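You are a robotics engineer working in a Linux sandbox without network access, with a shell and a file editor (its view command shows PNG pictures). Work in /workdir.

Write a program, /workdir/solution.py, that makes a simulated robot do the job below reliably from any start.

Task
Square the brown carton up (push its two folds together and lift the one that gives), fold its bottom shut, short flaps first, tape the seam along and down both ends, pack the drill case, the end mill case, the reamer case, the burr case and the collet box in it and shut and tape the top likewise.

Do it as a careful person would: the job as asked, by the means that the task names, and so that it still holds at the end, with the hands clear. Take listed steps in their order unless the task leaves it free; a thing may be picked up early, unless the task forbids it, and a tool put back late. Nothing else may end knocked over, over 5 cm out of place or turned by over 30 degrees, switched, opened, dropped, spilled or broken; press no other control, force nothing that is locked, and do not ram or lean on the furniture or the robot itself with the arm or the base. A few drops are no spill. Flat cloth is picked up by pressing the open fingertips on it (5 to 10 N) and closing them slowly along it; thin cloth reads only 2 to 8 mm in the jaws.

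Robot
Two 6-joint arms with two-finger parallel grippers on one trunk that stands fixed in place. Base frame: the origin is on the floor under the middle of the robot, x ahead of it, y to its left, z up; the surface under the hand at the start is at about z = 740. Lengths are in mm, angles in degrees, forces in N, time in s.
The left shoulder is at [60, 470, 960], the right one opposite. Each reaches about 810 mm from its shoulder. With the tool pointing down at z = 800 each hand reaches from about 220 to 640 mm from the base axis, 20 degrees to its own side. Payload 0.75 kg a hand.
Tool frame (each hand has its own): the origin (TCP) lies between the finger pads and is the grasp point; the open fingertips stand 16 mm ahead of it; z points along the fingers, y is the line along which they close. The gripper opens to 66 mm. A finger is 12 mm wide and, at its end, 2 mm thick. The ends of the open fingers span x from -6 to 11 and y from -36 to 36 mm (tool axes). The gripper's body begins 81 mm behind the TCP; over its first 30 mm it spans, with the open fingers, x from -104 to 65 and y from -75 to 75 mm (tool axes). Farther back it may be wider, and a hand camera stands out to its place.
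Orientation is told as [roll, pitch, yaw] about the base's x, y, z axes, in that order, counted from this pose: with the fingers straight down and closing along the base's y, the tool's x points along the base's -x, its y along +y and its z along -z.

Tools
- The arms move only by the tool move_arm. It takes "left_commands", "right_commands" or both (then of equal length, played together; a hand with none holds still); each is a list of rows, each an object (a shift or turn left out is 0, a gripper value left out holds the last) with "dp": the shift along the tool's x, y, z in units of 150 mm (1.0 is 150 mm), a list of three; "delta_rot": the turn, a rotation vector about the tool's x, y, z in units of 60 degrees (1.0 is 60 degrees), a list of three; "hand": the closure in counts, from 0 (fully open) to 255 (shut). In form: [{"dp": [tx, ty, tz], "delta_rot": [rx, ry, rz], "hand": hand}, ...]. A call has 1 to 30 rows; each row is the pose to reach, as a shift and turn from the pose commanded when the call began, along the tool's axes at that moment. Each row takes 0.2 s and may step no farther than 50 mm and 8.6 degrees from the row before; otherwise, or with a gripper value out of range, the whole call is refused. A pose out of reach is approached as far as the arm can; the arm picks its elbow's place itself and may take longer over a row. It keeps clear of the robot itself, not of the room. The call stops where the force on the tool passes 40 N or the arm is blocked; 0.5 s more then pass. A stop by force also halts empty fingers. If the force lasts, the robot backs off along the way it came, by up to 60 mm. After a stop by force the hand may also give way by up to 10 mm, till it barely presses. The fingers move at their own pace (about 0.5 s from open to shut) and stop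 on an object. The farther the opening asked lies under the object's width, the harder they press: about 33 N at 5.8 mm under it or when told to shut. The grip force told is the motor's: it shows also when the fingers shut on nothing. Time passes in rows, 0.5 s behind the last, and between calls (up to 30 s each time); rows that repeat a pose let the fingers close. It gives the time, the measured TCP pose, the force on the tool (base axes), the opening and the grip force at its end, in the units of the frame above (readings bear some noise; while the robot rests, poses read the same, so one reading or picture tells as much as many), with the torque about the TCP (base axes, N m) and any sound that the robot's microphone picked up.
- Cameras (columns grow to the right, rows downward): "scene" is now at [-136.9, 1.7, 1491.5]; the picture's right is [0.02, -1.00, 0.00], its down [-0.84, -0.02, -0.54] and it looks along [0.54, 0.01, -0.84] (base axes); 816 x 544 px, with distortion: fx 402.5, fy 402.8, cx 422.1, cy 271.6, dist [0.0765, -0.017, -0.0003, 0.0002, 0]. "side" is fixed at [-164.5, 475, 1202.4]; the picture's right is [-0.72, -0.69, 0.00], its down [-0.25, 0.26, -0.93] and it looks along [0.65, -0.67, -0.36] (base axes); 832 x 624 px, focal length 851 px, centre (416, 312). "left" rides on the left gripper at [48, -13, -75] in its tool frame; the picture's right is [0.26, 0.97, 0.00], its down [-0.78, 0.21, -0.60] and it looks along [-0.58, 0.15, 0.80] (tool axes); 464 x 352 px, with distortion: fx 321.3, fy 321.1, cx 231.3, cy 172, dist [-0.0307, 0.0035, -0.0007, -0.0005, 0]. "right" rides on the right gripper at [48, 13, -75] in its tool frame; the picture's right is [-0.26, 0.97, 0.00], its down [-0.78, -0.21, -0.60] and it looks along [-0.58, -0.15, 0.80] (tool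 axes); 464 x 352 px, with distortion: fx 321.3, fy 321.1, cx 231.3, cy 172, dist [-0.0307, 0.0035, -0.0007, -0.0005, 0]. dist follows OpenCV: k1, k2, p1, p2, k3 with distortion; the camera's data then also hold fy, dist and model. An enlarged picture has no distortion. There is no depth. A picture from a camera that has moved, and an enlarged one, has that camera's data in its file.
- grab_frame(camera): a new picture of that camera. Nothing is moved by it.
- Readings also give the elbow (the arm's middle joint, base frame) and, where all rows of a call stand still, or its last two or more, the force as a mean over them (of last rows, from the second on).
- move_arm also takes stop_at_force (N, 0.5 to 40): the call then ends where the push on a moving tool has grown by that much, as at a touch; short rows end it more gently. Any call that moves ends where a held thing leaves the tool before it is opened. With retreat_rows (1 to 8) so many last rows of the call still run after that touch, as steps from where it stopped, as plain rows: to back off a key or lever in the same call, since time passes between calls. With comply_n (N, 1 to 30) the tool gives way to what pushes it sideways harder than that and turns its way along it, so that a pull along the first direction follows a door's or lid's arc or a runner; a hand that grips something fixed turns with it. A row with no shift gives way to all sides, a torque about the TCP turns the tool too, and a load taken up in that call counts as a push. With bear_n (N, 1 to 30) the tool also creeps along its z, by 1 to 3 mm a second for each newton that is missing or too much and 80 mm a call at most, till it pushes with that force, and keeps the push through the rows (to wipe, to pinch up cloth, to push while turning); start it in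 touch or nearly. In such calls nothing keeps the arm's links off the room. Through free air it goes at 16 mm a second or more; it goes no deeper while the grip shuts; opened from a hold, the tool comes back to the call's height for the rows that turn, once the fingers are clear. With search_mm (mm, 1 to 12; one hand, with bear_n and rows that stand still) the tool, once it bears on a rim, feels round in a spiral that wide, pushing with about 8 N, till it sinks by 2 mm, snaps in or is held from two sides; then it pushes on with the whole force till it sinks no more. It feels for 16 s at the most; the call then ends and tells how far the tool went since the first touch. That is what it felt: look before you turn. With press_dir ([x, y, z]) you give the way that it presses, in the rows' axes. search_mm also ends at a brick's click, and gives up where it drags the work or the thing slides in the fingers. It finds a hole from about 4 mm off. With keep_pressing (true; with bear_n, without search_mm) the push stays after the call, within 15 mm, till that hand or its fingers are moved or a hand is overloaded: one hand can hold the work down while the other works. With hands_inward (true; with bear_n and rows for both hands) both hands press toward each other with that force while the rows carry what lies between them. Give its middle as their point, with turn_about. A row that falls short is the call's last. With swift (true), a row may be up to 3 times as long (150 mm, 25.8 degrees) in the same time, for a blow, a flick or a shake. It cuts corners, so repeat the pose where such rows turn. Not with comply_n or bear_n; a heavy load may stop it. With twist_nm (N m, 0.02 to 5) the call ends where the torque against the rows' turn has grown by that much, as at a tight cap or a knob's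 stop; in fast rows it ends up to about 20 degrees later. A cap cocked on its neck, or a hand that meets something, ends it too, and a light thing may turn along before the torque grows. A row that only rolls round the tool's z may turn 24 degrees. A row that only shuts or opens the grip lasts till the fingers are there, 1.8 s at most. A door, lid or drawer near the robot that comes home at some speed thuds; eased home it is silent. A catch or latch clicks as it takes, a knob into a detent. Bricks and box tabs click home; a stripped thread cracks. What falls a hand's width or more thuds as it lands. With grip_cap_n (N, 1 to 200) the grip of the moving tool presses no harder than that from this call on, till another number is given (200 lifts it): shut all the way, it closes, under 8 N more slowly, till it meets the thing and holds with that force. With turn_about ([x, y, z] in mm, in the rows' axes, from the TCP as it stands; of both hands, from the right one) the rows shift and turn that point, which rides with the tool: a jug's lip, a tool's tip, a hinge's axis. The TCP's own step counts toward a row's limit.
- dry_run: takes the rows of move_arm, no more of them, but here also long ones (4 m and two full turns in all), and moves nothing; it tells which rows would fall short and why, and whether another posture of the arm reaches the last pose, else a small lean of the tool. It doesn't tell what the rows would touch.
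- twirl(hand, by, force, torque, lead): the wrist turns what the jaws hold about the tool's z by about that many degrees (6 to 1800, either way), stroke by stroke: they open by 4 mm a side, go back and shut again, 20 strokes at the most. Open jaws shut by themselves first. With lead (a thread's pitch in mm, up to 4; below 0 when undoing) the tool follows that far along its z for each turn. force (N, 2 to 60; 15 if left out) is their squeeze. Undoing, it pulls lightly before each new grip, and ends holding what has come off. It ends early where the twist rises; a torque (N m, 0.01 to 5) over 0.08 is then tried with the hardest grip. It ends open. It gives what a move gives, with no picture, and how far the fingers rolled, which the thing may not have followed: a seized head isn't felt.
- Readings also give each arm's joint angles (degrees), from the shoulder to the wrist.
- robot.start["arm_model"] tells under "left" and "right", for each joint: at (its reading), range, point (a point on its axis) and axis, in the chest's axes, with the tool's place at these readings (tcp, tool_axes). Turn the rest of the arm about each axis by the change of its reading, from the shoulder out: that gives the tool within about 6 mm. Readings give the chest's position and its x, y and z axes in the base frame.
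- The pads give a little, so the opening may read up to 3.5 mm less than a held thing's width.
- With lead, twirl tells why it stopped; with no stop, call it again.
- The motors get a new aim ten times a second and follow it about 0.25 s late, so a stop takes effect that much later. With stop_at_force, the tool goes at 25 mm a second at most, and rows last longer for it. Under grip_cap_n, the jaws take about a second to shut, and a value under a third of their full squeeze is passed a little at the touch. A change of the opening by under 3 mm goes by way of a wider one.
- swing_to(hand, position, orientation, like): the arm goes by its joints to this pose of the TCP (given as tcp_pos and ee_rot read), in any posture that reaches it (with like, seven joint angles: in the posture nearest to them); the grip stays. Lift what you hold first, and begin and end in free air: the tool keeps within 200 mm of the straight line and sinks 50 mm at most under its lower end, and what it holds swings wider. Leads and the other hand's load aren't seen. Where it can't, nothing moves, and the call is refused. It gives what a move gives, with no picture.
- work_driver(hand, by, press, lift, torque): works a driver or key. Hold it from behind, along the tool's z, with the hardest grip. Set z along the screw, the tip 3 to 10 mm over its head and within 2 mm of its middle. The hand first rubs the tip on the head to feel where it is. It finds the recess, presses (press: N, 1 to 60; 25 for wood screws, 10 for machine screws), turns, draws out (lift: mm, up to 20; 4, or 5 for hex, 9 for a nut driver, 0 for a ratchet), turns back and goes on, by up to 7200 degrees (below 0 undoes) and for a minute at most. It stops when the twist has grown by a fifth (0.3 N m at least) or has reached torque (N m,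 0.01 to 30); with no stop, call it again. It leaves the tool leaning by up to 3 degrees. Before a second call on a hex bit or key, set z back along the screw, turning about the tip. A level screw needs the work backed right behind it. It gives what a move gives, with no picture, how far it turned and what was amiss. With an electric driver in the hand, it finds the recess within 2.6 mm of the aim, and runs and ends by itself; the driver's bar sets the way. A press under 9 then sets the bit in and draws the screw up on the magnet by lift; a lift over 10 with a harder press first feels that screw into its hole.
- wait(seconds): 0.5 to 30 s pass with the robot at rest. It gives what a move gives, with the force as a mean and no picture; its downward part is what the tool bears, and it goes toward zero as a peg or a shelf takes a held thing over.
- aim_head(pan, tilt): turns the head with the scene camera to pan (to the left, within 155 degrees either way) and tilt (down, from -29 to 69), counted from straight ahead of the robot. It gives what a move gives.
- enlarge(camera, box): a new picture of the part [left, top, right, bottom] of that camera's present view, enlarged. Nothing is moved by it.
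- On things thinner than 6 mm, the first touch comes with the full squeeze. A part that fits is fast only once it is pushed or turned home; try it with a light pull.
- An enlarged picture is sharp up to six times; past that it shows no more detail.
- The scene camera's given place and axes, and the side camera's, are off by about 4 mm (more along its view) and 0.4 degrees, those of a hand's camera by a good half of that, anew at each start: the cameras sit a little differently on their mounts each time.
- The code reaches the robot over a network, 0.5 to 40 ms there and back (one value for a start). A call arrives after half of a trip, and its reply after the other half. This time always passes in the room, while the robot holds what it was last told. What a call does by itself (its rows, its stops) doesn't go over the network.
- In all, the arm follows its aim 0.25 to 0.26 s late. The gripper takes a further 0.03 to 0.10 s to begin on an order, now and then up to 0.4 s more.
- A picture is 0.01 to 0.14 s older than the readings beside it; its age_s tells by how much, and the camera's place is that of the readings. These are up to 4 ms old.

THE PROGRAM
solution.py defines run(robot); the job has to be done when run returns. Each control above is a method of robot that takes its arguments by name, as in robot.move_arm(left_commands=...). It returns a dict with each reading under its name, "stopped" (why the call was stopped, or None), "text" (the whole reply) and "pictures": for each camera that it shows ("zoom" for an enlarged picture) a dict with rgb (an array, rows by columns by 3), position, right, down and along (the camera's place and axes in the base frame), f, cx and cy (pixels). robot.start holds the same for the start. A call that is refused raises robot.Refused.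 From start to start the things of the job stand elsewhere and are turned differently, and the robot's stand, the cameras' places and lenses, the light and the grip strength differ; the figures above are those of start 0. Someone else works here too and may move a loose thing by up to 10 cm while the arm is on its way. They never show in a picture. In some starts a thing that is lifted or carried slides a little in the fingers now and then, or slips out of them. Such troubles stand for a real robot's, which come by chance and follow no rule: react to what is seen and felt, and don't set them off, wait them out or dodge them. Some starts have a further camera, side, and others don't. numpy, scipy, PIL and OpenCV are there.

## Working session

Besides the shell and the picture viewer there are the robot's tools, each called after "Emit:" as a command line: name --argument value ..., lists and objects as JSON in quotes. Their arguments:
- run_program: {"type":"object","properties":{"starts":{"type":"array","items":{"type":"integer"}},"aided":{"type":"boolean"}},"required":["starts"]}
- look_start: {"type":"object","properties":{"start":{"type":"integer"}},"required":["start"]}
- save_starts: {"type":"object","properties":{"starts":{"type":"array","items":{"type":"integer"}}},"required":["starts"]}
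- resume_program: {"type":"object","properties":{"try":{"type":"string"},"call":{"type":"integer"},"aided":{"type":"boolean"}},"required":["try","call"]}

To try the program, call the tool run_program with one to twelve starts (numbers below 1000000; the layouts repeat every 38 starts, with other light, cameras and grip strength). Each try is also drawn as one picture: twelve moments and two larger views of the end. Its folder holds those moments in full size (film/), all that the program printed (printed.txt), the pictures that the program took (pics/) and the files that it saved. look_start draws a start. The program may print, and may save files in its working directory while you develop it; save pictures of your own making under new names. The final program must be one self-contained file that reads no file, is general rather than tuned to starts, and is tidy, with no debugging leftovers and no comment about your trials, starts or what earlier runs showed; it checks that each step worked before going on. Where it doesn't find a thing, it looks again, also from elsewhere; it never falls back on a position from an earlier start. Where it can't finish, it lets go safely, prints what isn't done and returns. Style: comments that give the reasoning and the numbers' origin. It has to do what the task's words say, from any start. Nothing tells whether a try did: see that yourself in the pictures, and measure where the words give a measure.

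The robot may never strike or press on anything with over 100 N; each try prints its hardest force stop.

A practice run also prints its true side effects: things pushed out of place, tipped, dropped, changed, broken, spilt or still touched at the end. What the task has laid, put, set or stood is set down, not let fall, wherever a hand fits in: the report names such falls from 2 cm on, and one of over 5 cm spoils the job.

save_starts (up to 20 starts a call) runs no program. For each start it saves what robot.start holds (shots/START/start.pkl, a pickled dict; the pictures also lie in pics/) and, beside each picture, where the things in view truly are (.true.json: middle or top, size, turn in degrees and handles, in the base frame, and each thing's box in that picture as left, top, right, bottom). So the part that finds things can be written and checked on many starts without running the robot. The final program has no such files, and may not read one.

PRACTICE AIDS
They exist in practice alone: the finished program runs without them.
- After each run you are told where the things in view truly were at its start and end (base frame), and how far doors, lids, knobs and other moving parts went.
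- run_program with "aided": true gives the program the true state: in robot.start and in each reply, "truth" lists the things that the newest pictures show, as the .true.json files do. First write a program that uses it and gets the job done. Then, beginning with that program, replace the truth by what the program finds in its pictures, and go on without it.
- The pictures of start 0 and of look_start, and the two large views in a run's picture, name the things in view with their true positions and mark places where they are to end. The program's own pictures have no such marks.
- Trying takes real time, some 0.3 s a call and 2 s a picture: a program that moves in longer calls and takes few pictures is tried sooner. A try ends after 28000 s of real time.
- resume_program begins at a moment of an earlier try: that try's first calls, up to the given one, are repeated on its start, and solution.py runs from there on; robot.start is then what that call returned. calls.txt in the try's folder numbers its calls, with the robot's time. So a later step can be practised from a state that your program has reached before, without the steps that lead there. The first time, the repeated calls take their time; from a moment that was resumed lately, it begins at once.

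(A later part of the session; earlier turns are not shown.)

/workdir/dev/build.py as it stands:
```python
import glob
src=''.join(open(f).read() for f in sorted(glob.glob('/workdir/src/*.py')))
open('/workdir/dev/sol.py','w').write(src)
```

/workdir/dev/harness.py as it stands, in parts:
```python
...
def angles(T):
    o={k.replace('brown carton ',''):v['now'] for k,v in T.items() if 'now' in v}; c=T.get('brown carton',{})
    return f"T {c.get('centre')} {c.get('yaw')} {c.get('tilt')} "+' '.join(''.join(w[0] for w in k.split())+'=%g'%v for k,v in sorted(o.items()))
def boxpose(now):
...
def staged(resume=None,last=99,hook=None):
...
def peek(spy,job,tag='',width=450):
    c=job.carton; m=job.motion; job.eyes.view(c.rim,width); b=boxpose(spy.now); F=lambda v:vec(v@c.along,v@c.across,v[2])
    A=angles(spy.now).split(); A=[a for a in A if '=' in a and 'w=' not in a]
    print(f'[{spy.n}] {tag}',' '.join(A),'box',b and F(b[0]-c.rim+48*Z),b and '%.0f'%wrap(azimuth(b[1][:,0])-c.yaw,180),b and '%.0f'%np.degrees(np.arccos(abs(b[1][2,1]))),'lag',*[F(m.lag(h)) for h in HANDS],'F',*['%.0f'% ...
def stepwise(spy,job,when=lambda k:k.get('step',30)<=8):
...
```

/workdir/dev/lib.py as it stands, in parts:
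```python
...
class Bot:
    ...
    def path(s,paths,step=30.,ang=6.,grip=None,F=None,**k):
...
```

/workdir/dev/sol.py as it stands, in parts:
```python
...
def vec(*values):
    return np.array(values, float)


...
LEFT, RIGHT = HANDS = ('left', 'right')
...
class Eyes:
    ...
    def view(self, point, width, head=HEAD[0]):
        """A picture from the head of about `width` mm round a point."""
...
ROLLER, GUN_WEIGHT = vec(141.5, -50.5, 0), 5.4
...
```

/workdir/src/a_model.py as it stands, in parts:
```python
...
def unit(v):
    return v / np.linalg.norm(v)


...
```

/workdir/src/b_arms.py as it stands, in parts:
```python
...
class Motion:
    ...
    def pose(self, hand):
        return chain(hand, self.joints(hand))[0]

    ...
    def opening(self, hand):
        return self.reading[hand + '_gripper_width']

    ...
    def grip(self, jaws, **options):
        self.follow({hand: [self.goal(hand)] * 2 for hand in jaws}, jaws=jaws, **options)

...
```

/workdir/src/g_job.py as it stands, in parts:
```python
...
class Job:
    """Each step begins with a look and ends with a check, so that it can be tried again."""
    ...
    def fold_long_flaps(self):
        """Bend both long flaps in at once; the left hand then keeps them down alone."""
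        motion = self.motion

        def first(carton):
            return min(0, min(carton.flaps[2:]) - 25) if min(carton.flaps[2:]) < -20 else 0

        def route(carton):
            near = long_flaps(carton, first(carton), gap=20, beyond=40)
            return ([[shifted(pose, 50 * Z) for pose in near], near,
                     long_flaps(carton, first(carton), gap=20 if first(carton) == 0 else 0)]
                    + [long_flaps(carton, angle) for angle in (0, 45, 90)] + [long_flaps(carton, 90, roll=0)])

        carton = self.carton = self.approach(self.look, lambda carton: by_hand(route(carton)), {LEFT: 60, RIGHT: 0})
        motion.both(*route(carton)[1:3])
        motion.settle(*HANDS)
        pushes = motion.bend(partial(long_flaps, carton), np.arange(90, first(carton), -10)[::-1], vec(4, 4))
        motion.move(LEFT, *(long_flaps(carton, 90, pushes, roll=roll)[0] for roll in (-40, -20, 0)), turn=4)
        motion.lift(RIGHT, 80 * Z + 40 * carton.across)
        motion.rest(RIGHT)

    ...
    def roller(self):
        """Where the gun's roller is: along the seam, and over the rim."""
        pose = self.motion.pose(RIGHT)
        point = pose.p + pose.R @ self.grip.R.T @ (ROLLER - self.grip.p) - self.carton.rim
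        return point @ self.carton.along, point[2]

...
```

```bash
cd /workdir; sed -i 's/np.arccos(abs(b\[1\]\[2,1\]))/np.arccos(min(1,abs(b[1][2,1])))/' dev/harness.py; sed -i 's/long_flaps(carton, 90, pushes, roll=roll)/long_flaps(carton, 90, pushes + 3, roll=roll)/' src/g_job.py; cat >> dev/harness.py <<'E'
def truegun(spy,job):
    g=spy.now.get('blue tape gun')
    if not g: return None
    P=job.motion.pose(RIGHT); G=P.R@job.grip.R.T; C=vec(*g['centre'])
    a=unit(G@vec(-93,-17.5,0)); d=unit(vec(*g['handles'][0])-C); return C,Rotation.from_rotvec(np.cross(a,d)).as_matrix()@G
def gunlog(spy,job):
    roll=Job.roll
    def f(self,*way,**k):
        roll(self,*way,**k); c=self.carton; self.eyes.view(c.rim+way[-1][0]*c.along+60*Z,420); t=truegun(spy,job); F=lambda v:vec(v@c.along,v@c.across,v[2])
        A=' '.join(a for a in angles(spy.now).split() if 'f=' in a); b=boxpose(spy.now)
        print(f'[{spy.n}]',np.array(way[-1][:3],float),'read',np.array(self.roller()),'true',t and F(t[0]+t[1]@ROLLER-c.rim),'w',self.motion.opening(RIGHT),'box',b and F(b[0]-c.rim+48*Z),self.motion.heard[-30:]); self.motion.heard=''
    Job.roll=f
E
python3 dev/build.py; cat > solution.py <<'E'
import sys; sys.path.insert(0,'/workdir/dev')
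from harness import *
run=staged('049_start34/ck6.pkl',99,gunlog)
E
```

```text
(no output)
```

Emit:
resume_program --try "049_start34" --call 160 --aided true

```text
start 34: the program ran to its end; ended at 590 s after 108 calls; force stops 0; side effects: pk carton is still touched; picture: runs/050_start34/film.png
truly, at the start (base frame, mm): brown carton middle [416.0, -64.0, 742.0], turned -77.0 degrees; drill case middle [472.0, 144.0, 751.0], turned -87.0 degrees; brown carton inside top [375.0, -74.0, 818.0], turned -77.0 degrees; end mill case middle [502.0, 323.0, 752.0], turned -127.0 degrees; reamer case middle [638.0, 231.0, 753.0], turned 14.0 degrees; burr case middle [320.0, 191.0, 750.0], turned -66.0 degrees; collet box middle [614.0, 320.0, 764.0], turned -37.0 degrees; brown carton left bottom flap middle [330.0, -58.0, 748.0], turned to 0.0 degrees (shut 90.0, open 0.0); brown carton front bottom flap middle [332.0, -84.0, 742.0], turned to 0.0 degrees (shut 90.0, open 0.0); brown carton back bottom flap middle [366.0, -230.0, 751.0], turned to 0.0 degrees (shut 90.0, open 0.0); brown carton left wall middle [411.0, -40.0, 748.0], turned to 2.0 degrees (shut 90.0, open 0.0); brown carton back wall middle [450.0, -210.0, 751.0], turned to 178.0 degrees (shut 90.0, open 0.0); brown carton left top flap middle [491.0, -21.0, 748.0], turned to 0.0 degrees (shut 90.0, open 0.0); brown carton front top flap middle [500.0, -45.0, 742.0], turned to 0.0 degrees (shut 90.0, open 0.0); brown carton back top flap middle [534.0, -191.0, 751.0], turned to 0.0 degrees (shut 90.0, open 0.0)
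truly, at the end (base frame, mm): brown carton middle [370.0, 5.0, 871.0], turned -88.0 degrees; drill case middle [472.0, 144.0, 751.0], turned -87.0 degrees; brown carton inside top [333.0, 4.0, 792.0], turned -88.0 degrees; end mill case middle [502.0, 323.0, 752.0], turned -127.0 degrees; reamer case middle [589.0, 206.0, 753.0], turned -90.0 degrees; burr case middle [320.0, 191.0, 750.0], turned -66.0 degrees; collet box middle [614.0, 320.0, 764.0], turned -37.0 degrees; brown carton front bottom flap middle [390.0, 6.0, 795.0], turned to 48.6 degrees (shut 90.0, open 0.0); brown carton back top flap middle [196.0, -8.0, 851.0], turned to 1.3 degrees (shut 90.0, open 0.0); brown carton left bottom flap middle [333.0, 65.0, 791.0], turned to 89.1 degrees (shut 90.0, open 0.0); brown carton right bottom flap middle [336.0, -63.0, 789.0], turned to 88.8 degrees (shut 90.0, open 0.0); brown carton back wall middle [246.0, -6.0, 781.0], turned to 92.6 degrees (shut 90.0, open 0.0); brown carton left wall middle [304.0, 102.0, 826.0], turned to 87.4 degrees (shut 90.0, open 0.0); brown carton front top flap middle [318.0, 3.0, 940.0], turned to 1.4 degrees (shut 90.0, open 0.0); brown carton back bottom flap middle [313.0, -3.0, 742.0], turned to 53.8 degrees (shut 90.0, open 0.0); brown carton right wall middle [312.0, -102.0, 826.0], turned to 87.4 degrees (shut 90.0, open 0.0)
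truly, parts that move: brown carton left bottom flap turns from 90 (shut) to 0 (open) degrees: 0 at the start, 0 to 100.7 on the way, 89.1 at the end; brown carton front bottom flap turns from 90 (shut) to 0 (open) degrees: 0 at the start, -1.4 to 90.4 on the way, 48.6 at the end; brown carton back bottom flap turns from 90 (shut) to 0 (open) degrees: 0 at the start, -1.4 to 90.4 on the way, 53.8 at the end; brown carton left wall turns from 90 (shut) to 0 (open) degrees: 2 at the start, 2 to 92 on the way, 87.4 at the end; brown carton back wall turns from 90 (shut) to 0 (open) degrees: 178 at the start, 88 to 178 on the way, 92.6 at the end; brown carton left top flap turns from 90 (shut) to 0 (open) degrees: 0 at the start, 0 to 0 on the way, 0 at the end; brown carton front top flap turns from 90 (shut) to 0 (open) degrees: 0 at the start, -0.3 to 2.3 on the way, 1.4 at the end; brown carton back top flap turns from 90 (shut) to 0 (open) degrees: 0 at the start, -8.9 to 6 on the way, 1.3 at the end
```

```bash
cd /workdir; cut -c1-260 runs/050*/log.txt
```

```text
== [171] 7 fetch_gun[] t=373 cpu=3 heard 
    [331.0, -144.0, 864.0] -36.0 90 bbf=90.1 bw=91.9 fbf=90.4 lbf=92.4 ltf=0 lw=88.1 rbf=91.8 rw=88.1
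    true [377.7 -83.  863.9] yaw -35.9 up [-0.  0. -1.] th 88.1 | seen [381.2 -85.1 140.9  -4.3 912.   70.   70.    0.    0. ]
[175] [-150.  -50.  282.] read [-142.1  -49.7] true [-143.6   -7.5  -62.6] w 21.7 box [ 4.3  0.2 -0.1] 
  [177] NOTE heard: rip None
[179] [-20.  14. 276.] read [-66.5  -2.3] true [-107.    15.3  -16.5] w 26.2 box [ 7.9  7.2 -0.1] heard: rip
[185] [ 80.  14. 208.] read [83.6 14.8] true [62.1  3.6 21.2] w 22.7 box [101.6 -13.6  -0.2] 
[187] [ 97.  14. 208.] read [96.9 15.4] true [76.8  1.7 21.2] w 22.7 box [102.  -12.8  -0.2] 
[189] [104.  14. 208.] read [104.5  16. ] true [83.3 -0.3 22.3] w 22.7 box [101.8 -12.3  -0.1] 
[191] [111.  14. 208.] read [111.2  16.7] true [89.5  1.  23.4] w 22.7 box [101.8 -12.3  -0.1] 
  [192] NOTE heard: snap None
[193] [118.  14. 208.] read [116.7  17.5] true [95.9  1.2 23.4] w 22.7 box [102.  -12.   -0.2] heard: snap
[195] [125.  14. 208.] read [121.9  18. ] true [101.3   1.5  23.6] w 22.7 box [102.1 -11.9  -0.2] 
[197] [132.  14. 208.] read [129.   18.6] true [108.5  -0.5  24.4] w 22.7 box [102.5 -11.6  -0.2] 
[199] [139.  14. 208.] read [136.   20.2] true [115.1   1.   25.4] w 22.7 box [102.5 -11.6  -0.2] 
[201] [146.  14. 208.] read [143.2  20. ] true [121.9   1.4  25.6] w 22.7 box [102.5 -11.6  -0.2] 
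[203] [153.  14. 208.] read [149.8  20.1] true [128.1  -0.3  27.6] w 22.7 box [102.5 -11.6  -0.2] 
[205] [153.8  -9.2 208. ] read [125.6   9.4] true [104.9  -3.3  16.7] w 22.7 box [105.2  -1.5  -1.3] 
[207] [125.6 -51.2 208. ] read [87.4 -3.7] true [65.9 -8.3 10.9] w 23.3 box [105.7  -0.7  -1.4] 
[210] [122.4  -3.7 250. ] read [96.  22.8] true [74.4 -6.4 12.2] w 22.6 box [101.8 -16.7  -0.2] 
[212] [150.  60. 255.] read [143.3  68.3] true [125.2   3.   54.9] w 22.6 box [101.7 -15.4  -0.2] 
[216] [  0.  70. 275.] read [-3.4 75.9] true [-16.7   8.   55.4] w 22.6 box [ 97.6 -16.9  -0.1] 
== [217] 8 tape[] t=451 cpu=7 heard 
    [257.0, -60.0, 864.0] -48.0 90 bbf=53.3 bw=92.6 fbf=37.8 lbf=92.3 lw=87.4 rbf=91.8 rtf=-0 rw=87.4
    true [316.1 -10.5 863.9] yaw -47.7 up [ 0. -0. -1.] th 87.4 | seen [381.2 -85.1 140.9  -4.3 912.   70.   70.    0.    0. ]
== [227] 9 return_gun[] t=475 cpu=7 heard 
    [257.0, -60.0, 864.0] -48.0 90 bbf=53.3 btf=1.7 bw=92.6 fbf=37.8 lbf=92.3 lw=87.4 rbf=91.8
    true [316.  -10.4 863.7] yaw -47.7 up [-0.  0. -1.] th 87.4 | seen [381.2 -85.1 140.9  -4.3 912.   70.   70.    0.    0. ]
== [243] 10 turn_over[] t=525 cpu=16 heard 
    [375.0, 3.0, 872.0] -90.0 127 ftf=0.6 ltf=0
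    true [313.8   0.8 826.5] yaw -89.3 up [-0.6  0.   0.8] th 90 | seen [273.8   3.4  90.1   4.4 838.    0.   -5.    0.    0. ]
  [267] NOTE right hand out of reach, approached as far as the arm can: row 2 (row 2: the arm would meet the robot's body; short by 1 None
Traceback (most recent call last):
  File "/workdir/dev/harness.py", line 60, in run
    try: step(*args)
         ~~~~^^^^^^^
  File "/workdir/dev/sol.py", line 1724, in spread_long_flaps
    motion.bend(partial(spreading, carton), range(10, 116, 15), vec(4, 4))
    ~~~~~~~~~~~^^^^^^^^^^^^^^^^^^^^^^^^^^^^^^^^^^^^^^^^^^^^^^^^^^^^^^^^^^^
  File "/workdir/dev/sol.py", line 388, in bend
    self.both(pair, step=8)
    ~~~~~~~~~^^^^^^^^^^^^^^
sol.Trouble: a pose was out of reach
== [268] FAILED t=590 cpu=50 heard 
    [370.0, 5.0, 871.0] -88.0 126 bbf=53.8 btf=1.3 bw=92.6 fbf=48.6 ftf=1.4 lbf=89.1 lw=87.4 rbf=88.8 rw=87.4
    true [307.9  -0.2 826.1] yaw -87.8 up [-0.6 -0.   0.8] th 87.4 | seen [262.    1.4  83.3   3.6 838.    0.   -5.    0.    0. ]
```

```bash
cd /workdir; wc -l src/*.py; cat src/a_model.py
```

```text
  229 src/a_model.py
  237 src/b_arms.py
  405 src/c_vision.py
  113 src/d_eyes.py
  221 src/e_paths.py
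  130 src/f_plan.py
  418 src/g_job.py
 1753 total
"""Square, fold, tape, pack and seal the brown carton.

The carton is too light to stay put under one hand, so every fold is made by both hands pushing
against each other. The joints are soft, so each pose carries the push that is expected there, and
the command is set beyond the pose by as much as the joints will give. Things are found by fitting
the outline of a small model to their colour in the picture.

Lengths are in mm, angles in degrees and forces in N, in the base frame unless a comment says
otherwise. On the carton, `along` runs with the seam towards the left hand's end, and `across`
runs at right angles to it towards the long wall that is nearer the robot.
"""
from collections import namedtuple
from copy import copy
from functools import partial

import cv2
import numpy as np
from scipy.optimize import least_squares, minimize
from scipy.spatial.transform import Rotation


class Trouble(Exception):
    """A step did not work; the message tells what was seen or felt."""


# ---------------------------------------------------------------------------------------------
# Geometry

X, Y, Z = np.eye(3)
NONE = np.zeros(3)
TABLE = 740.0                               # height of the table top
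DOWN = np.diag([-1.0, 1.0, -1.0])           # the tool's axes at roll = pitch = yaw = 0

# A tool pose: TCP, axes, and the force (optionally also the torque, N m) that it is to exert.
Pose = namedtuple('Pose', 'p R push', defaults=[NONE])


def vec(*values):
    return np.array(values, float)


def unit(v):
    return v / np.linalg.norm(v)


def sin(degrees):
    return np.sin(np.radians(degrees))


def cos(degrees):
    return np.cos(np.radians(degrees))


def heading(degrees):
    return vec(cos(degrees), sin(degrees), 0)


def azimuth(v):
    return np.degrees(np.arctan2(v[1], v[0]))


def wrap(degrees, period=360):
    return (degrees + period / 2) % period - period / 2


def rot(axis, degrees):
    x, y, z = unit(axis)
    K = np.array([[0, -z, y], [z, 0, -x], [-y, x, 0]])
    return np.eye(3) + sin(degrees) * K + (1 - cos(degrees)) * K @ K


def turn_between(R0, R1):
    """The rotation vector, in degrees about the axes of R0, that leads to R1."""
    return Rotation.from_matrix(R0.T @ R1).as_rotvec(degrees=True)


def axes(z, y):
    """Tool axes with the fingers along z, closing as nearly along y as they can."""
    z = unit(z)
    x = unit(np.cross(y, z))
    return np.column_stack([x, np.cross(z, x), z])


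def leaning(way, lean, roll=0):
    """Fingers that point `lean` from straight down towards `way`. At roll 0 the jaws are level
    and the gripper's bulky side (its -x) is uppermost."""
    return axes(way * sin(lean) - Z * cos(lean), np.cross(Z, way)) @ rot(Z, roll)


TIP = vec(3, 0, 16)                         # the end of the shut fingers, in the tool's axes


def tip_at(point, R, push=NONE, side=0):
    """The pose that puts the fingertips' end at a point; with `side`, the end of the finger that
    stands so far along the tool's y."""
    return Pose(point - R @ (TIP + side * Y), R, push)


def tip_of(pose, side=0):
    return pose.p + pose.R @ (TIP + side * Y)


def shifted(pose, by):
    return Pose(pose.p + by, pose.R)


def between(a, b, step, turn):
    """How many rows a straight move takes."""
    return max(1, int(np.ceil(max(np.linalg.norm(b.p - a.p) / step,
                                  np.linalg.norm(turn_between(a.R, b.R)) / turn) - 1e-6)))


def blend(a, b, rows):
    """The poses of a straight move from a to b, without a itself."""
    turn = turn_between(a.R, b.R)
    first, last = (np.r_[pose.push, NONE][:6] for pose in (a, b))
    return [Pose(a.p + k * (b.p - a.p),
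                 a.R @ Rotation.from_rotvec(k * turn, degrees=True).as_matrix(),
                 first + k * (last - first)) for k in np.arange(1, rows + 1) / rows]


# ---------------------------------------------------------------------------------------------
# The arms' model. Lengths and ranges are those of robot.start['arm_model']; the right arm is the
# left one mirrored.

LEFT, RIGHT = HANDS = ('left', 'right')
MIRROR = {LEFT: -1, RIGHT: 1}
SHOULDER = {LEFT: vec(60, 470, 960), RIGHT: vec(60, -470, 960)}
UPPER_ARM, FOREARM, HAND_LENGTH = vec(60, 0, 300), 300.0, 200.0
RANGES = np.array([[-175, 175], [-104, 70], [2, 178], [-175, 175], [-105, 126], [-175, 175]])

# Joint stiffness (N m per radian) and the lag from friction (degrees), fitted to the difference
# between commanded and read joint angles.
STIFFNESS = vec(78, 265, 227, 45, 80, 20)
FRICTION_LAG = vec(0.12, 0.45, 0.38, 0.17, 0.1, 0.1)


def chain(hand, q):
    """The tool's pose at joint angles q, and the Jacobian (m and radians)."""
    s = MIRROR[hand]
    waist = rot(Z, s * q[0])
    fore = waist @ rot(Y, q[1] + q[2])
    rolled = fore @ rot(Z, s * q[3])
    R = rolled @ rot(Y, q[4]) @ rot(Z, s * q[5])
    elbow = SHOULDER[hand] + waist @ rot(Y, q[1]) @ UPPER_ARM
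    wrist = elbow + FOREARM * fore[:, 2]
    p = wrist + HAND_LENGTH * R[:, 2]
    spin = np.array([s * Z, waist[:, 1], waist[:, 1], s * fore[:, 2], rolled[:, 1], s * R[:, 2]])
    lever = (p - np.array([SHOULDER[hand], SHOULDER[hand], elbow, wrist, wrist, wrist])) / 1000
    return Pose(p, R), np.hstack([np.cross(spin, lever), spin]).T


def postures(hand, pose):
    """Joint angles for a pose with the wrist bent down and with it bent up, and the reach that
    is left over (mm)."""
    s = MIRROR[hand]
    wrist = pose.p - HAND_LENGTH * pose.R[:, 2] - SHOULDER[hand]
    upper, distance = np.linalg.norm(UPPER_ARM), np.linalg.norm(wrist)
    crook = np.degrees(np.arctan2(UPPER_ARM[0], UPPER_ARM[2]))
    bend = np.arccos(np.clip((distance ** 2 - upper ** 2 - FOREARM ** 2) / (2 * upper * FOREARM),
                             -1, 1))
    lift = (np.arctan2(np.hypot(*wrist[:2]), wrist[2])
            - np.arctan2(FOREARM * np.sin(bend), upper + FOREARM * np.cos(bend)))
    arm = [s * azimuth(wrist), np.degrees(lift) - crook, np.degrees(bend) + crook]
    M = (rot(Z, s * arm[0]) @ rot(Y, arm[1] + arm[2])).T @ pose.R
    pitch = np.degrees(np.arccos(np.clip(M[2, 2], -1, 1)))
    first, last = s * azimuth(M[:, 2]), s * azimuth([-M[2, 0], M[2, 1]])
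    return ([vec(*arm, first, pitch, last), vec(*arm, wrap(first + 180), -pitch, wrap(last + 180))],
            upper + FOREARM - distance)


def nearest_posture(hand, pose, q):
    """The joint angles for a pose that lie nearest q, and their margin to the arm's limits."""
    both, spare = postures(hand, pose)
    best = min(both, key=lambda option: np.abs(option - q).sum())
    return best, min(spare, (best - RANGES[:, 0]).min(), (RANGES[:, 1] - best).min())


def margin(hand, poses, q):
    """The least margin (mm or degrees) along straight moves through poses, beginning at q. A
    joint that would have to jump, as near the wrist's singularity, counts against it."""
    least = nearest_posture(hand, poses[0], q)[1]
    for a, b in zip(poses, poses[1:]):
        for pose in blend(a, b, between(a, b, 25, 5)):
            following, spare = nearest_posture(hand, pose, q)
            least, q = min(least, spare, 30 - np.abs(following - q).max()), following
    return least


def droop(q, J):
    """How far the joints sink under the arm's own weight (degrees), fitted like STIFFNESS."""
    fore = sin(q[1] + q[2])
    return vec(0, 0.15 + 1.05 * sin(q[1] + 11.3) + 0.45 * fore - J[2, 4], 0.8 * fore - 0.35,
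               -3.5 * J[2, 3], -J[2, 4], 0)


def lattice(xs, ys, zs, pitch=14):
    sides = [np.linspace(a, b, int(abs(b - a) / pitch) + 2) for a, b in (xs, ys, zs)]
    return np.stack(np.meshgrid(*sides), -1).reshape(-1, 3)


def finger_points(opening, length=70):
    """Corners of the fingers' cross-sections in the tool's axes: 10 mm by 2 mm at the end, and
    growing at 18 degrees on the edges and 21 degrees on the backs."""
    return np.array([TIP + (i * (5 + 0.32 * back), j * (opening / 2 + 2 + 0.38 * back), -back)
                     for back in range(0, length + 1, 10) for i in (-1, 0, 1) for j in (-1, 1)])


# The rest of the gripper in the tool's axes: finger rail, camera, mount and wrist.
BODY = np.vstack([lattice((-30, 30), (-75, 75), (-75, -100)),
                  lattice((40, 65), (-26, 26), (-70, -90)),
                  lattice((-40, -110), (-22, 22), (-100, -150)),
                  lattice((-28, 28), (-28, 28), (-100, -225), 30)])

# An obstacle: middle, axes and half sizes.
Box = namedtuple('Box', 'middle axes half')
PLATE = Box(vec(-20, 0, 783), np.eye(3), vec(200, 700, 50))     # the deck that bears the arms


def clearance(points, boxes):
    """The least distance from points to boxes, up to 60 mm; below 0 inside one."""
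    least, middle = 60.0, points.mean(0)
    radius = np.linalg.norm(points - middle, axis=1).max()
    for box in boxes:
        if np.max(np.abs((middle - box.middle) @ box.axes) - box.half) - radius < least:
            out = np.abs((points - box.middle) @ box.axes) - box.half
            least = min(least, (np.linalg.norm(np.maximum(out, 0), axis=1)
                                + np.minimum(out.max(1), 0)).min())
    return least
```

```bash
cd /workdir; cat src/b_arms.py
```

```text
# ---------------------------------------------------------------------------------------------
# Moving

# Waist, shoulder and elbow at rest: the wrist is 500 mm over the table and out at the side, so
# the hand may turn any way there, and it hides none of the work from the head's camera.
REST = {LEFT: vec(18, -15, 100, 0, 85, 0), RIGHT: vec(-10, -15, 100, 0, 85, 0)}


def by_hand(pairs):
    """Pairs of (left pose, right pose) as each hand's path."""
    return dict(zip(HANDS, zip(*pairs)))


class Arm:
    """What has been asked of one arm, and how to ask so that it gets there."""

    def __init__(self, hand):
        self.hand = hand
        self.zero = np.zeros(6)             # true joint angles less the read ones
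        self.load = (0.0, NONE)             # weight in the hand, and its middle in the tool's axes

    def restart(self, q):
        """Take the place where the arm is as its goal: at the beginning, and after a stop."""
        self.goal, self.q = chain(self.hand, q)[0], q
        self.bias, self.drag = np.zeros(6), np.zeros(6)
        self.sent = self.command(self.q, NONE)

    def command(self, q, push):
        """The pose to command so that the soft joints come to rest at q, exerting `push`."""
        self.drag = np.clip(self.drag + (q - self.q) / 0.15, -1, 1)
        self.q = q
        pose, J = chain(self.hand, q)
        weight, middle = self.load
        wrench = np.r_[push, NONE][:6] + np.r_[weight * Z, np.cross(pose.R @ middle / 1000, weight * Z)]
        give = np.degrees(J.T @ wrench / STIFFNESS)
        aim = q - self.zero - droop(q, J) + FRICTION_LAG * self.drag + self.bias + give
        return chain(self.hand, aim)[0]


class Motion:
    """Moves of one or both hands. Arguments named `paths`, `poses` or `jaws` map hands to theirs."""

    def __init__(self, robot):
        self.robot, self.reading, self.heard = robot, robot.start, ''
        self.arms = {hand: Arm(hand) for hand in HANDS}
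        self.restart()

    def call(self, name, **arguments):
        try:
            reply = getattr(self.robot, name)(**arguments)
        except self.robot.Refused as refusal:
            raise Trouble(f'{name} was refused: {refusal}') from None
        if 'left_tcp_pos' in reply:
            self.reading = reply
        self.heard += ''.join(line for line in reply['text'].splitlines() if 'heard' in line)
        return reply

    def restart(self):
        for hand, arm in self.arms.items():
            arm.restart(self.joints(hand))

    def joints(self, hand):
        """The true joint angles. The third of the seven readings is a dummy."""
        return np.delete(self.reading[hand + '_joint angles'], 2) + self.arms[hand].zero

    def pose(self, hand):
        return chain(hand, self.joints(hand))[0]

    def set_zero(self, hand, zero):
        arm = self.arms[hand]
        arm.q, arm.zero = arm.q + zero - arm.zero, zero
        arm.goal = chain(hand, arm.q)[0]

    def opening(self, hand):
        return self.reading[hand + '_gripper_width']

    def goal(self, hand):
        return self.arms[hand].goal

    def lag(self, hand):
        return self.goal(hand).p - self.pose(hand).p

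    def send(self, rows, jaws=None, loose=False, **options):
        """Play rows of (joint angles, push), at most 30 a call and less than half a turn."""
        commands = {hand: [] for hand in rows}
        last = [self.arms[hand].sent for hand in rows]
        for row in zip(*rows.values()):
            poses = [self.arms[hand].command(*wish) for hand, wish in zip(rows, row)]
            count = max(between(a, b, 49, 8.5) for a, b in zip(last, poses))    # a row's limits
            for hand, a, b in zip(rows, last, poses):
                commands[hand] += blend(a, b, count)
            last = poses
        while any(commands.values()):
            count = 0
            for row in zip(*(commands[hand][:30] for hand in rows)):
                if count and any(np.linalg.norm(turn_between(self.arms[hand].sent.R, pose.R)) > 160
                                 for hand, pose in zip(rows, row)):
                    break
                count += 1
            arguments = {}
            for hand in rows:
                origin = self.arms[hand].sent
                grip = {'hand': round(255 * (1 - min(jaws[hand], 66) / 66))} if hand in (jaws or ()) else {}
                arguments[hand + '_commands'] = [
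                    {'dp': (origin.R.T @ (pose.p - origin.p) / 150).tolist(),
                     'delta_rot': (turn_between(origin.R, pose.R) / 60).tolist(), **grip}
                    for pose in commands[hand][:count]]
            try:
                reply = self.call('move_arm', **arguments, **options)
            except Trouble:
                self.restart()
                raise
            for hand in rows:
                self.arms[hand].sent, commands[hand] = commands[hand][count - 1], commands[hand][count:]
            stopped = reply['stopped'] and not (loose and 'left the tool' in reply['stopped'])
            if stopped or 'out of reach' in reply['text']:
                self.restart()
                raise Trouble(reply['stopped'] or 'a pose was out of reach')

    def follow(self, paths, step=30, turn=6, jaws=None, **options):
        """Move in straight lines through lists of poses, at `step` mm and `turn` degrees a row.
        A push changes by 1.5 N a row at most, since it stands for a shift of some millimetres."""
        rows = {hand: [] for hand in paths}
        last = {hand: self.goal(hand) for hand in paths}
        q = {hand: self.arms[hand].q for hand in paths}
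        for poses in zip(*paths.values()):
            count = max(max(between(last[hand], pose, step, turn),
                            int(np.linalg.norm(pose.push[:3] - last[hand].push[:3]) / 1.5) + 1)
                        for hand, pose in zip(paths, poses))
            for hand, pose in zip(paths, poses):
                for row in blend(last[hand], pose, count):
                    following, spare = nearest_posture(hand, row, q[hand])
                    if spare < 0 or np.abs(following - q[hand]).max() > 40:
                        raise Trouble(f'the {hand} hand cannot reach {np.round(row.p)}')
                    q[hand] = following
                    rows[hand].append((following, row.push))
                last[hand] = pose
        for hand in paths:
            self.arms[hand].goal = last[hand]
        self.send(rows, jaws, **options)

    def move(self, hand, *poses, jaw=None, **options):
        self.follow({hand: poses}, jaws=None if jaw is None else {hand: jaw}, **options)

    def both(self, *pairs, **options):
        self.follow(by_hand(pairs), **options)

    def grip(self, jaws, **options):
        self.follow({hand: [self.goal(hand)] * 2 for hand in jaws}, jaws=jaws, **options)

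    def bend(self, poses, angles, pushes):
        """Take both hands through the pairs poses(angle, pushes) against a resistance that is not
        known. A hand that trails lacks as much push as its joints have given, and gets most of it."""
        for angle in angles:
            for _ in range(3):
                pair = poses(angle, pushes)
                self.both(pair, step=8)
                trails, gives = [], []
                for hand, pose in zip(HANDS, pair):
                    lever = unit(pose.push) @ chain(hand, self.arms[hand].q)[1][:3]
                    trails.append(self.lag(hand) @ unit(pose.push))
                    gives.append(1000 * np.sum(lever ** 2 / STIFFNESS))
                pushes = np.clip(pushes + 0.7 * np.divide(trails, np.maximum(gives, 1.5)), 1, 18)
                if max(trails) < 6:
                    break
        return pushes

    def trim(self, *hands):
        """In free air: take what the joints now miss their goal by into all later commands."""
        for hand in hands:
            arm = self.arms[hand]
            arm.bias = arm.bias + arm.q - self.joints(hand)

    def glide(self, routes, jaws=None):
        """Move by the joints through lists of joint angles; the hand that is done first waits."""
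        rows = {}
        for hand, route in routes.items():
            q, rows[hand] = self.arms[hand].q, []
            for target in route:
                poses = [chain(hand, q + k * (target - q))[0] for k in np.linspace(0, 1, 9)]
                count = max(int(np.abs(target - q).max() / 8) + 1,
                            *(between(a, b, 40 / 8, 7.5 / 8) for a, b in zip(poses, poses[1:])))
                rows[hand] += [(q + (target - q) * k / count, NONE) for k in range(1, count + 1)]
                q = target
        count = max(map(len, rows.values()))
        for hand, row in rows.items():
            row += row[-1:] * (count - len(row))
            self.arms[hand].goal = chain(hand, row[-1][0])[0]
        self.send(rows, jaws)
        for hand in routes:
            if np.abs(self.joints(hand) - self.arms[hand].q).max() > 25:
                self.restart()
                raise Trouble(f'the {hand} arm took another posture than the one asked for')

    def folded(self, hand):
        """The arm drawn back and up in its own plane."""
        q = self.arms[hand].q
        return np.r_[q[0], REST[hand][1:3], q[3:]]

    def rest(self, *hands, jaws=None):
        """Draw the arms back to their rest, leaving the wrists as they are."""
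        self.glide({hand: [self.folded(hand), np.r_[REST[hand][:3], self.arms[hand].q[3:]]]
                    for hand in hands}, jaws)

    def travel(self, targets, jaws=None):
        """Go to joint angles by way of the rest, where the wrist has room to turn. It bends from
        one side to the other with both of its rolls still, which takes it straight through its
        singularity."""
        routes = {}
        for hand, target in targets.items():
            q, arm = self.arms[hand].q, REST[hand][:3]
            route = [self.folded(hand), np.r_[arm, q[3], np.copysign(max(abs(q[4]), 30), q[4]), q[5]]]
            if q[4] * target[4] < 0:
                route.append(np.r_[arm, target[3], np.copysign(30, q[4]), target[5]])
            routes[hand] = route + [np.r_[arm, target[3:]], np.r_[target[0], arm[1:], target[3:]], target]
        self.glide(routes, jaws)

    def begin(self, paths, jaws=None):
        """Travel to the first poses of paths, in the postures that can follow them best."""
        targets = {}
        for hand, poses in paths.items():
            options = [(margin(hand, poses, q), q) for q in postures(hand, poses[0])[0]]
            spare, targets[hand] = max(options, key=lambda option: min(option[0], 12) + (option[1][4] > 0))
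            if spare < 0:
                raise Trouble(f'the {hand} hand cannot work at {np.round(poses[-1].p)}')
        self.travel(targets, jaws)
        self.trim(*paths)

    def settle(self, *hands):
        """In free air: take up what the joints miss their goal by."""
        self.trim(*hands)
        self.follow({hand: [self.goal(hand)] for hand in hands})

    def lift(self, hand, by, **options):
        self.move(hand, shifted(self.goal(hand), by), **options)
```

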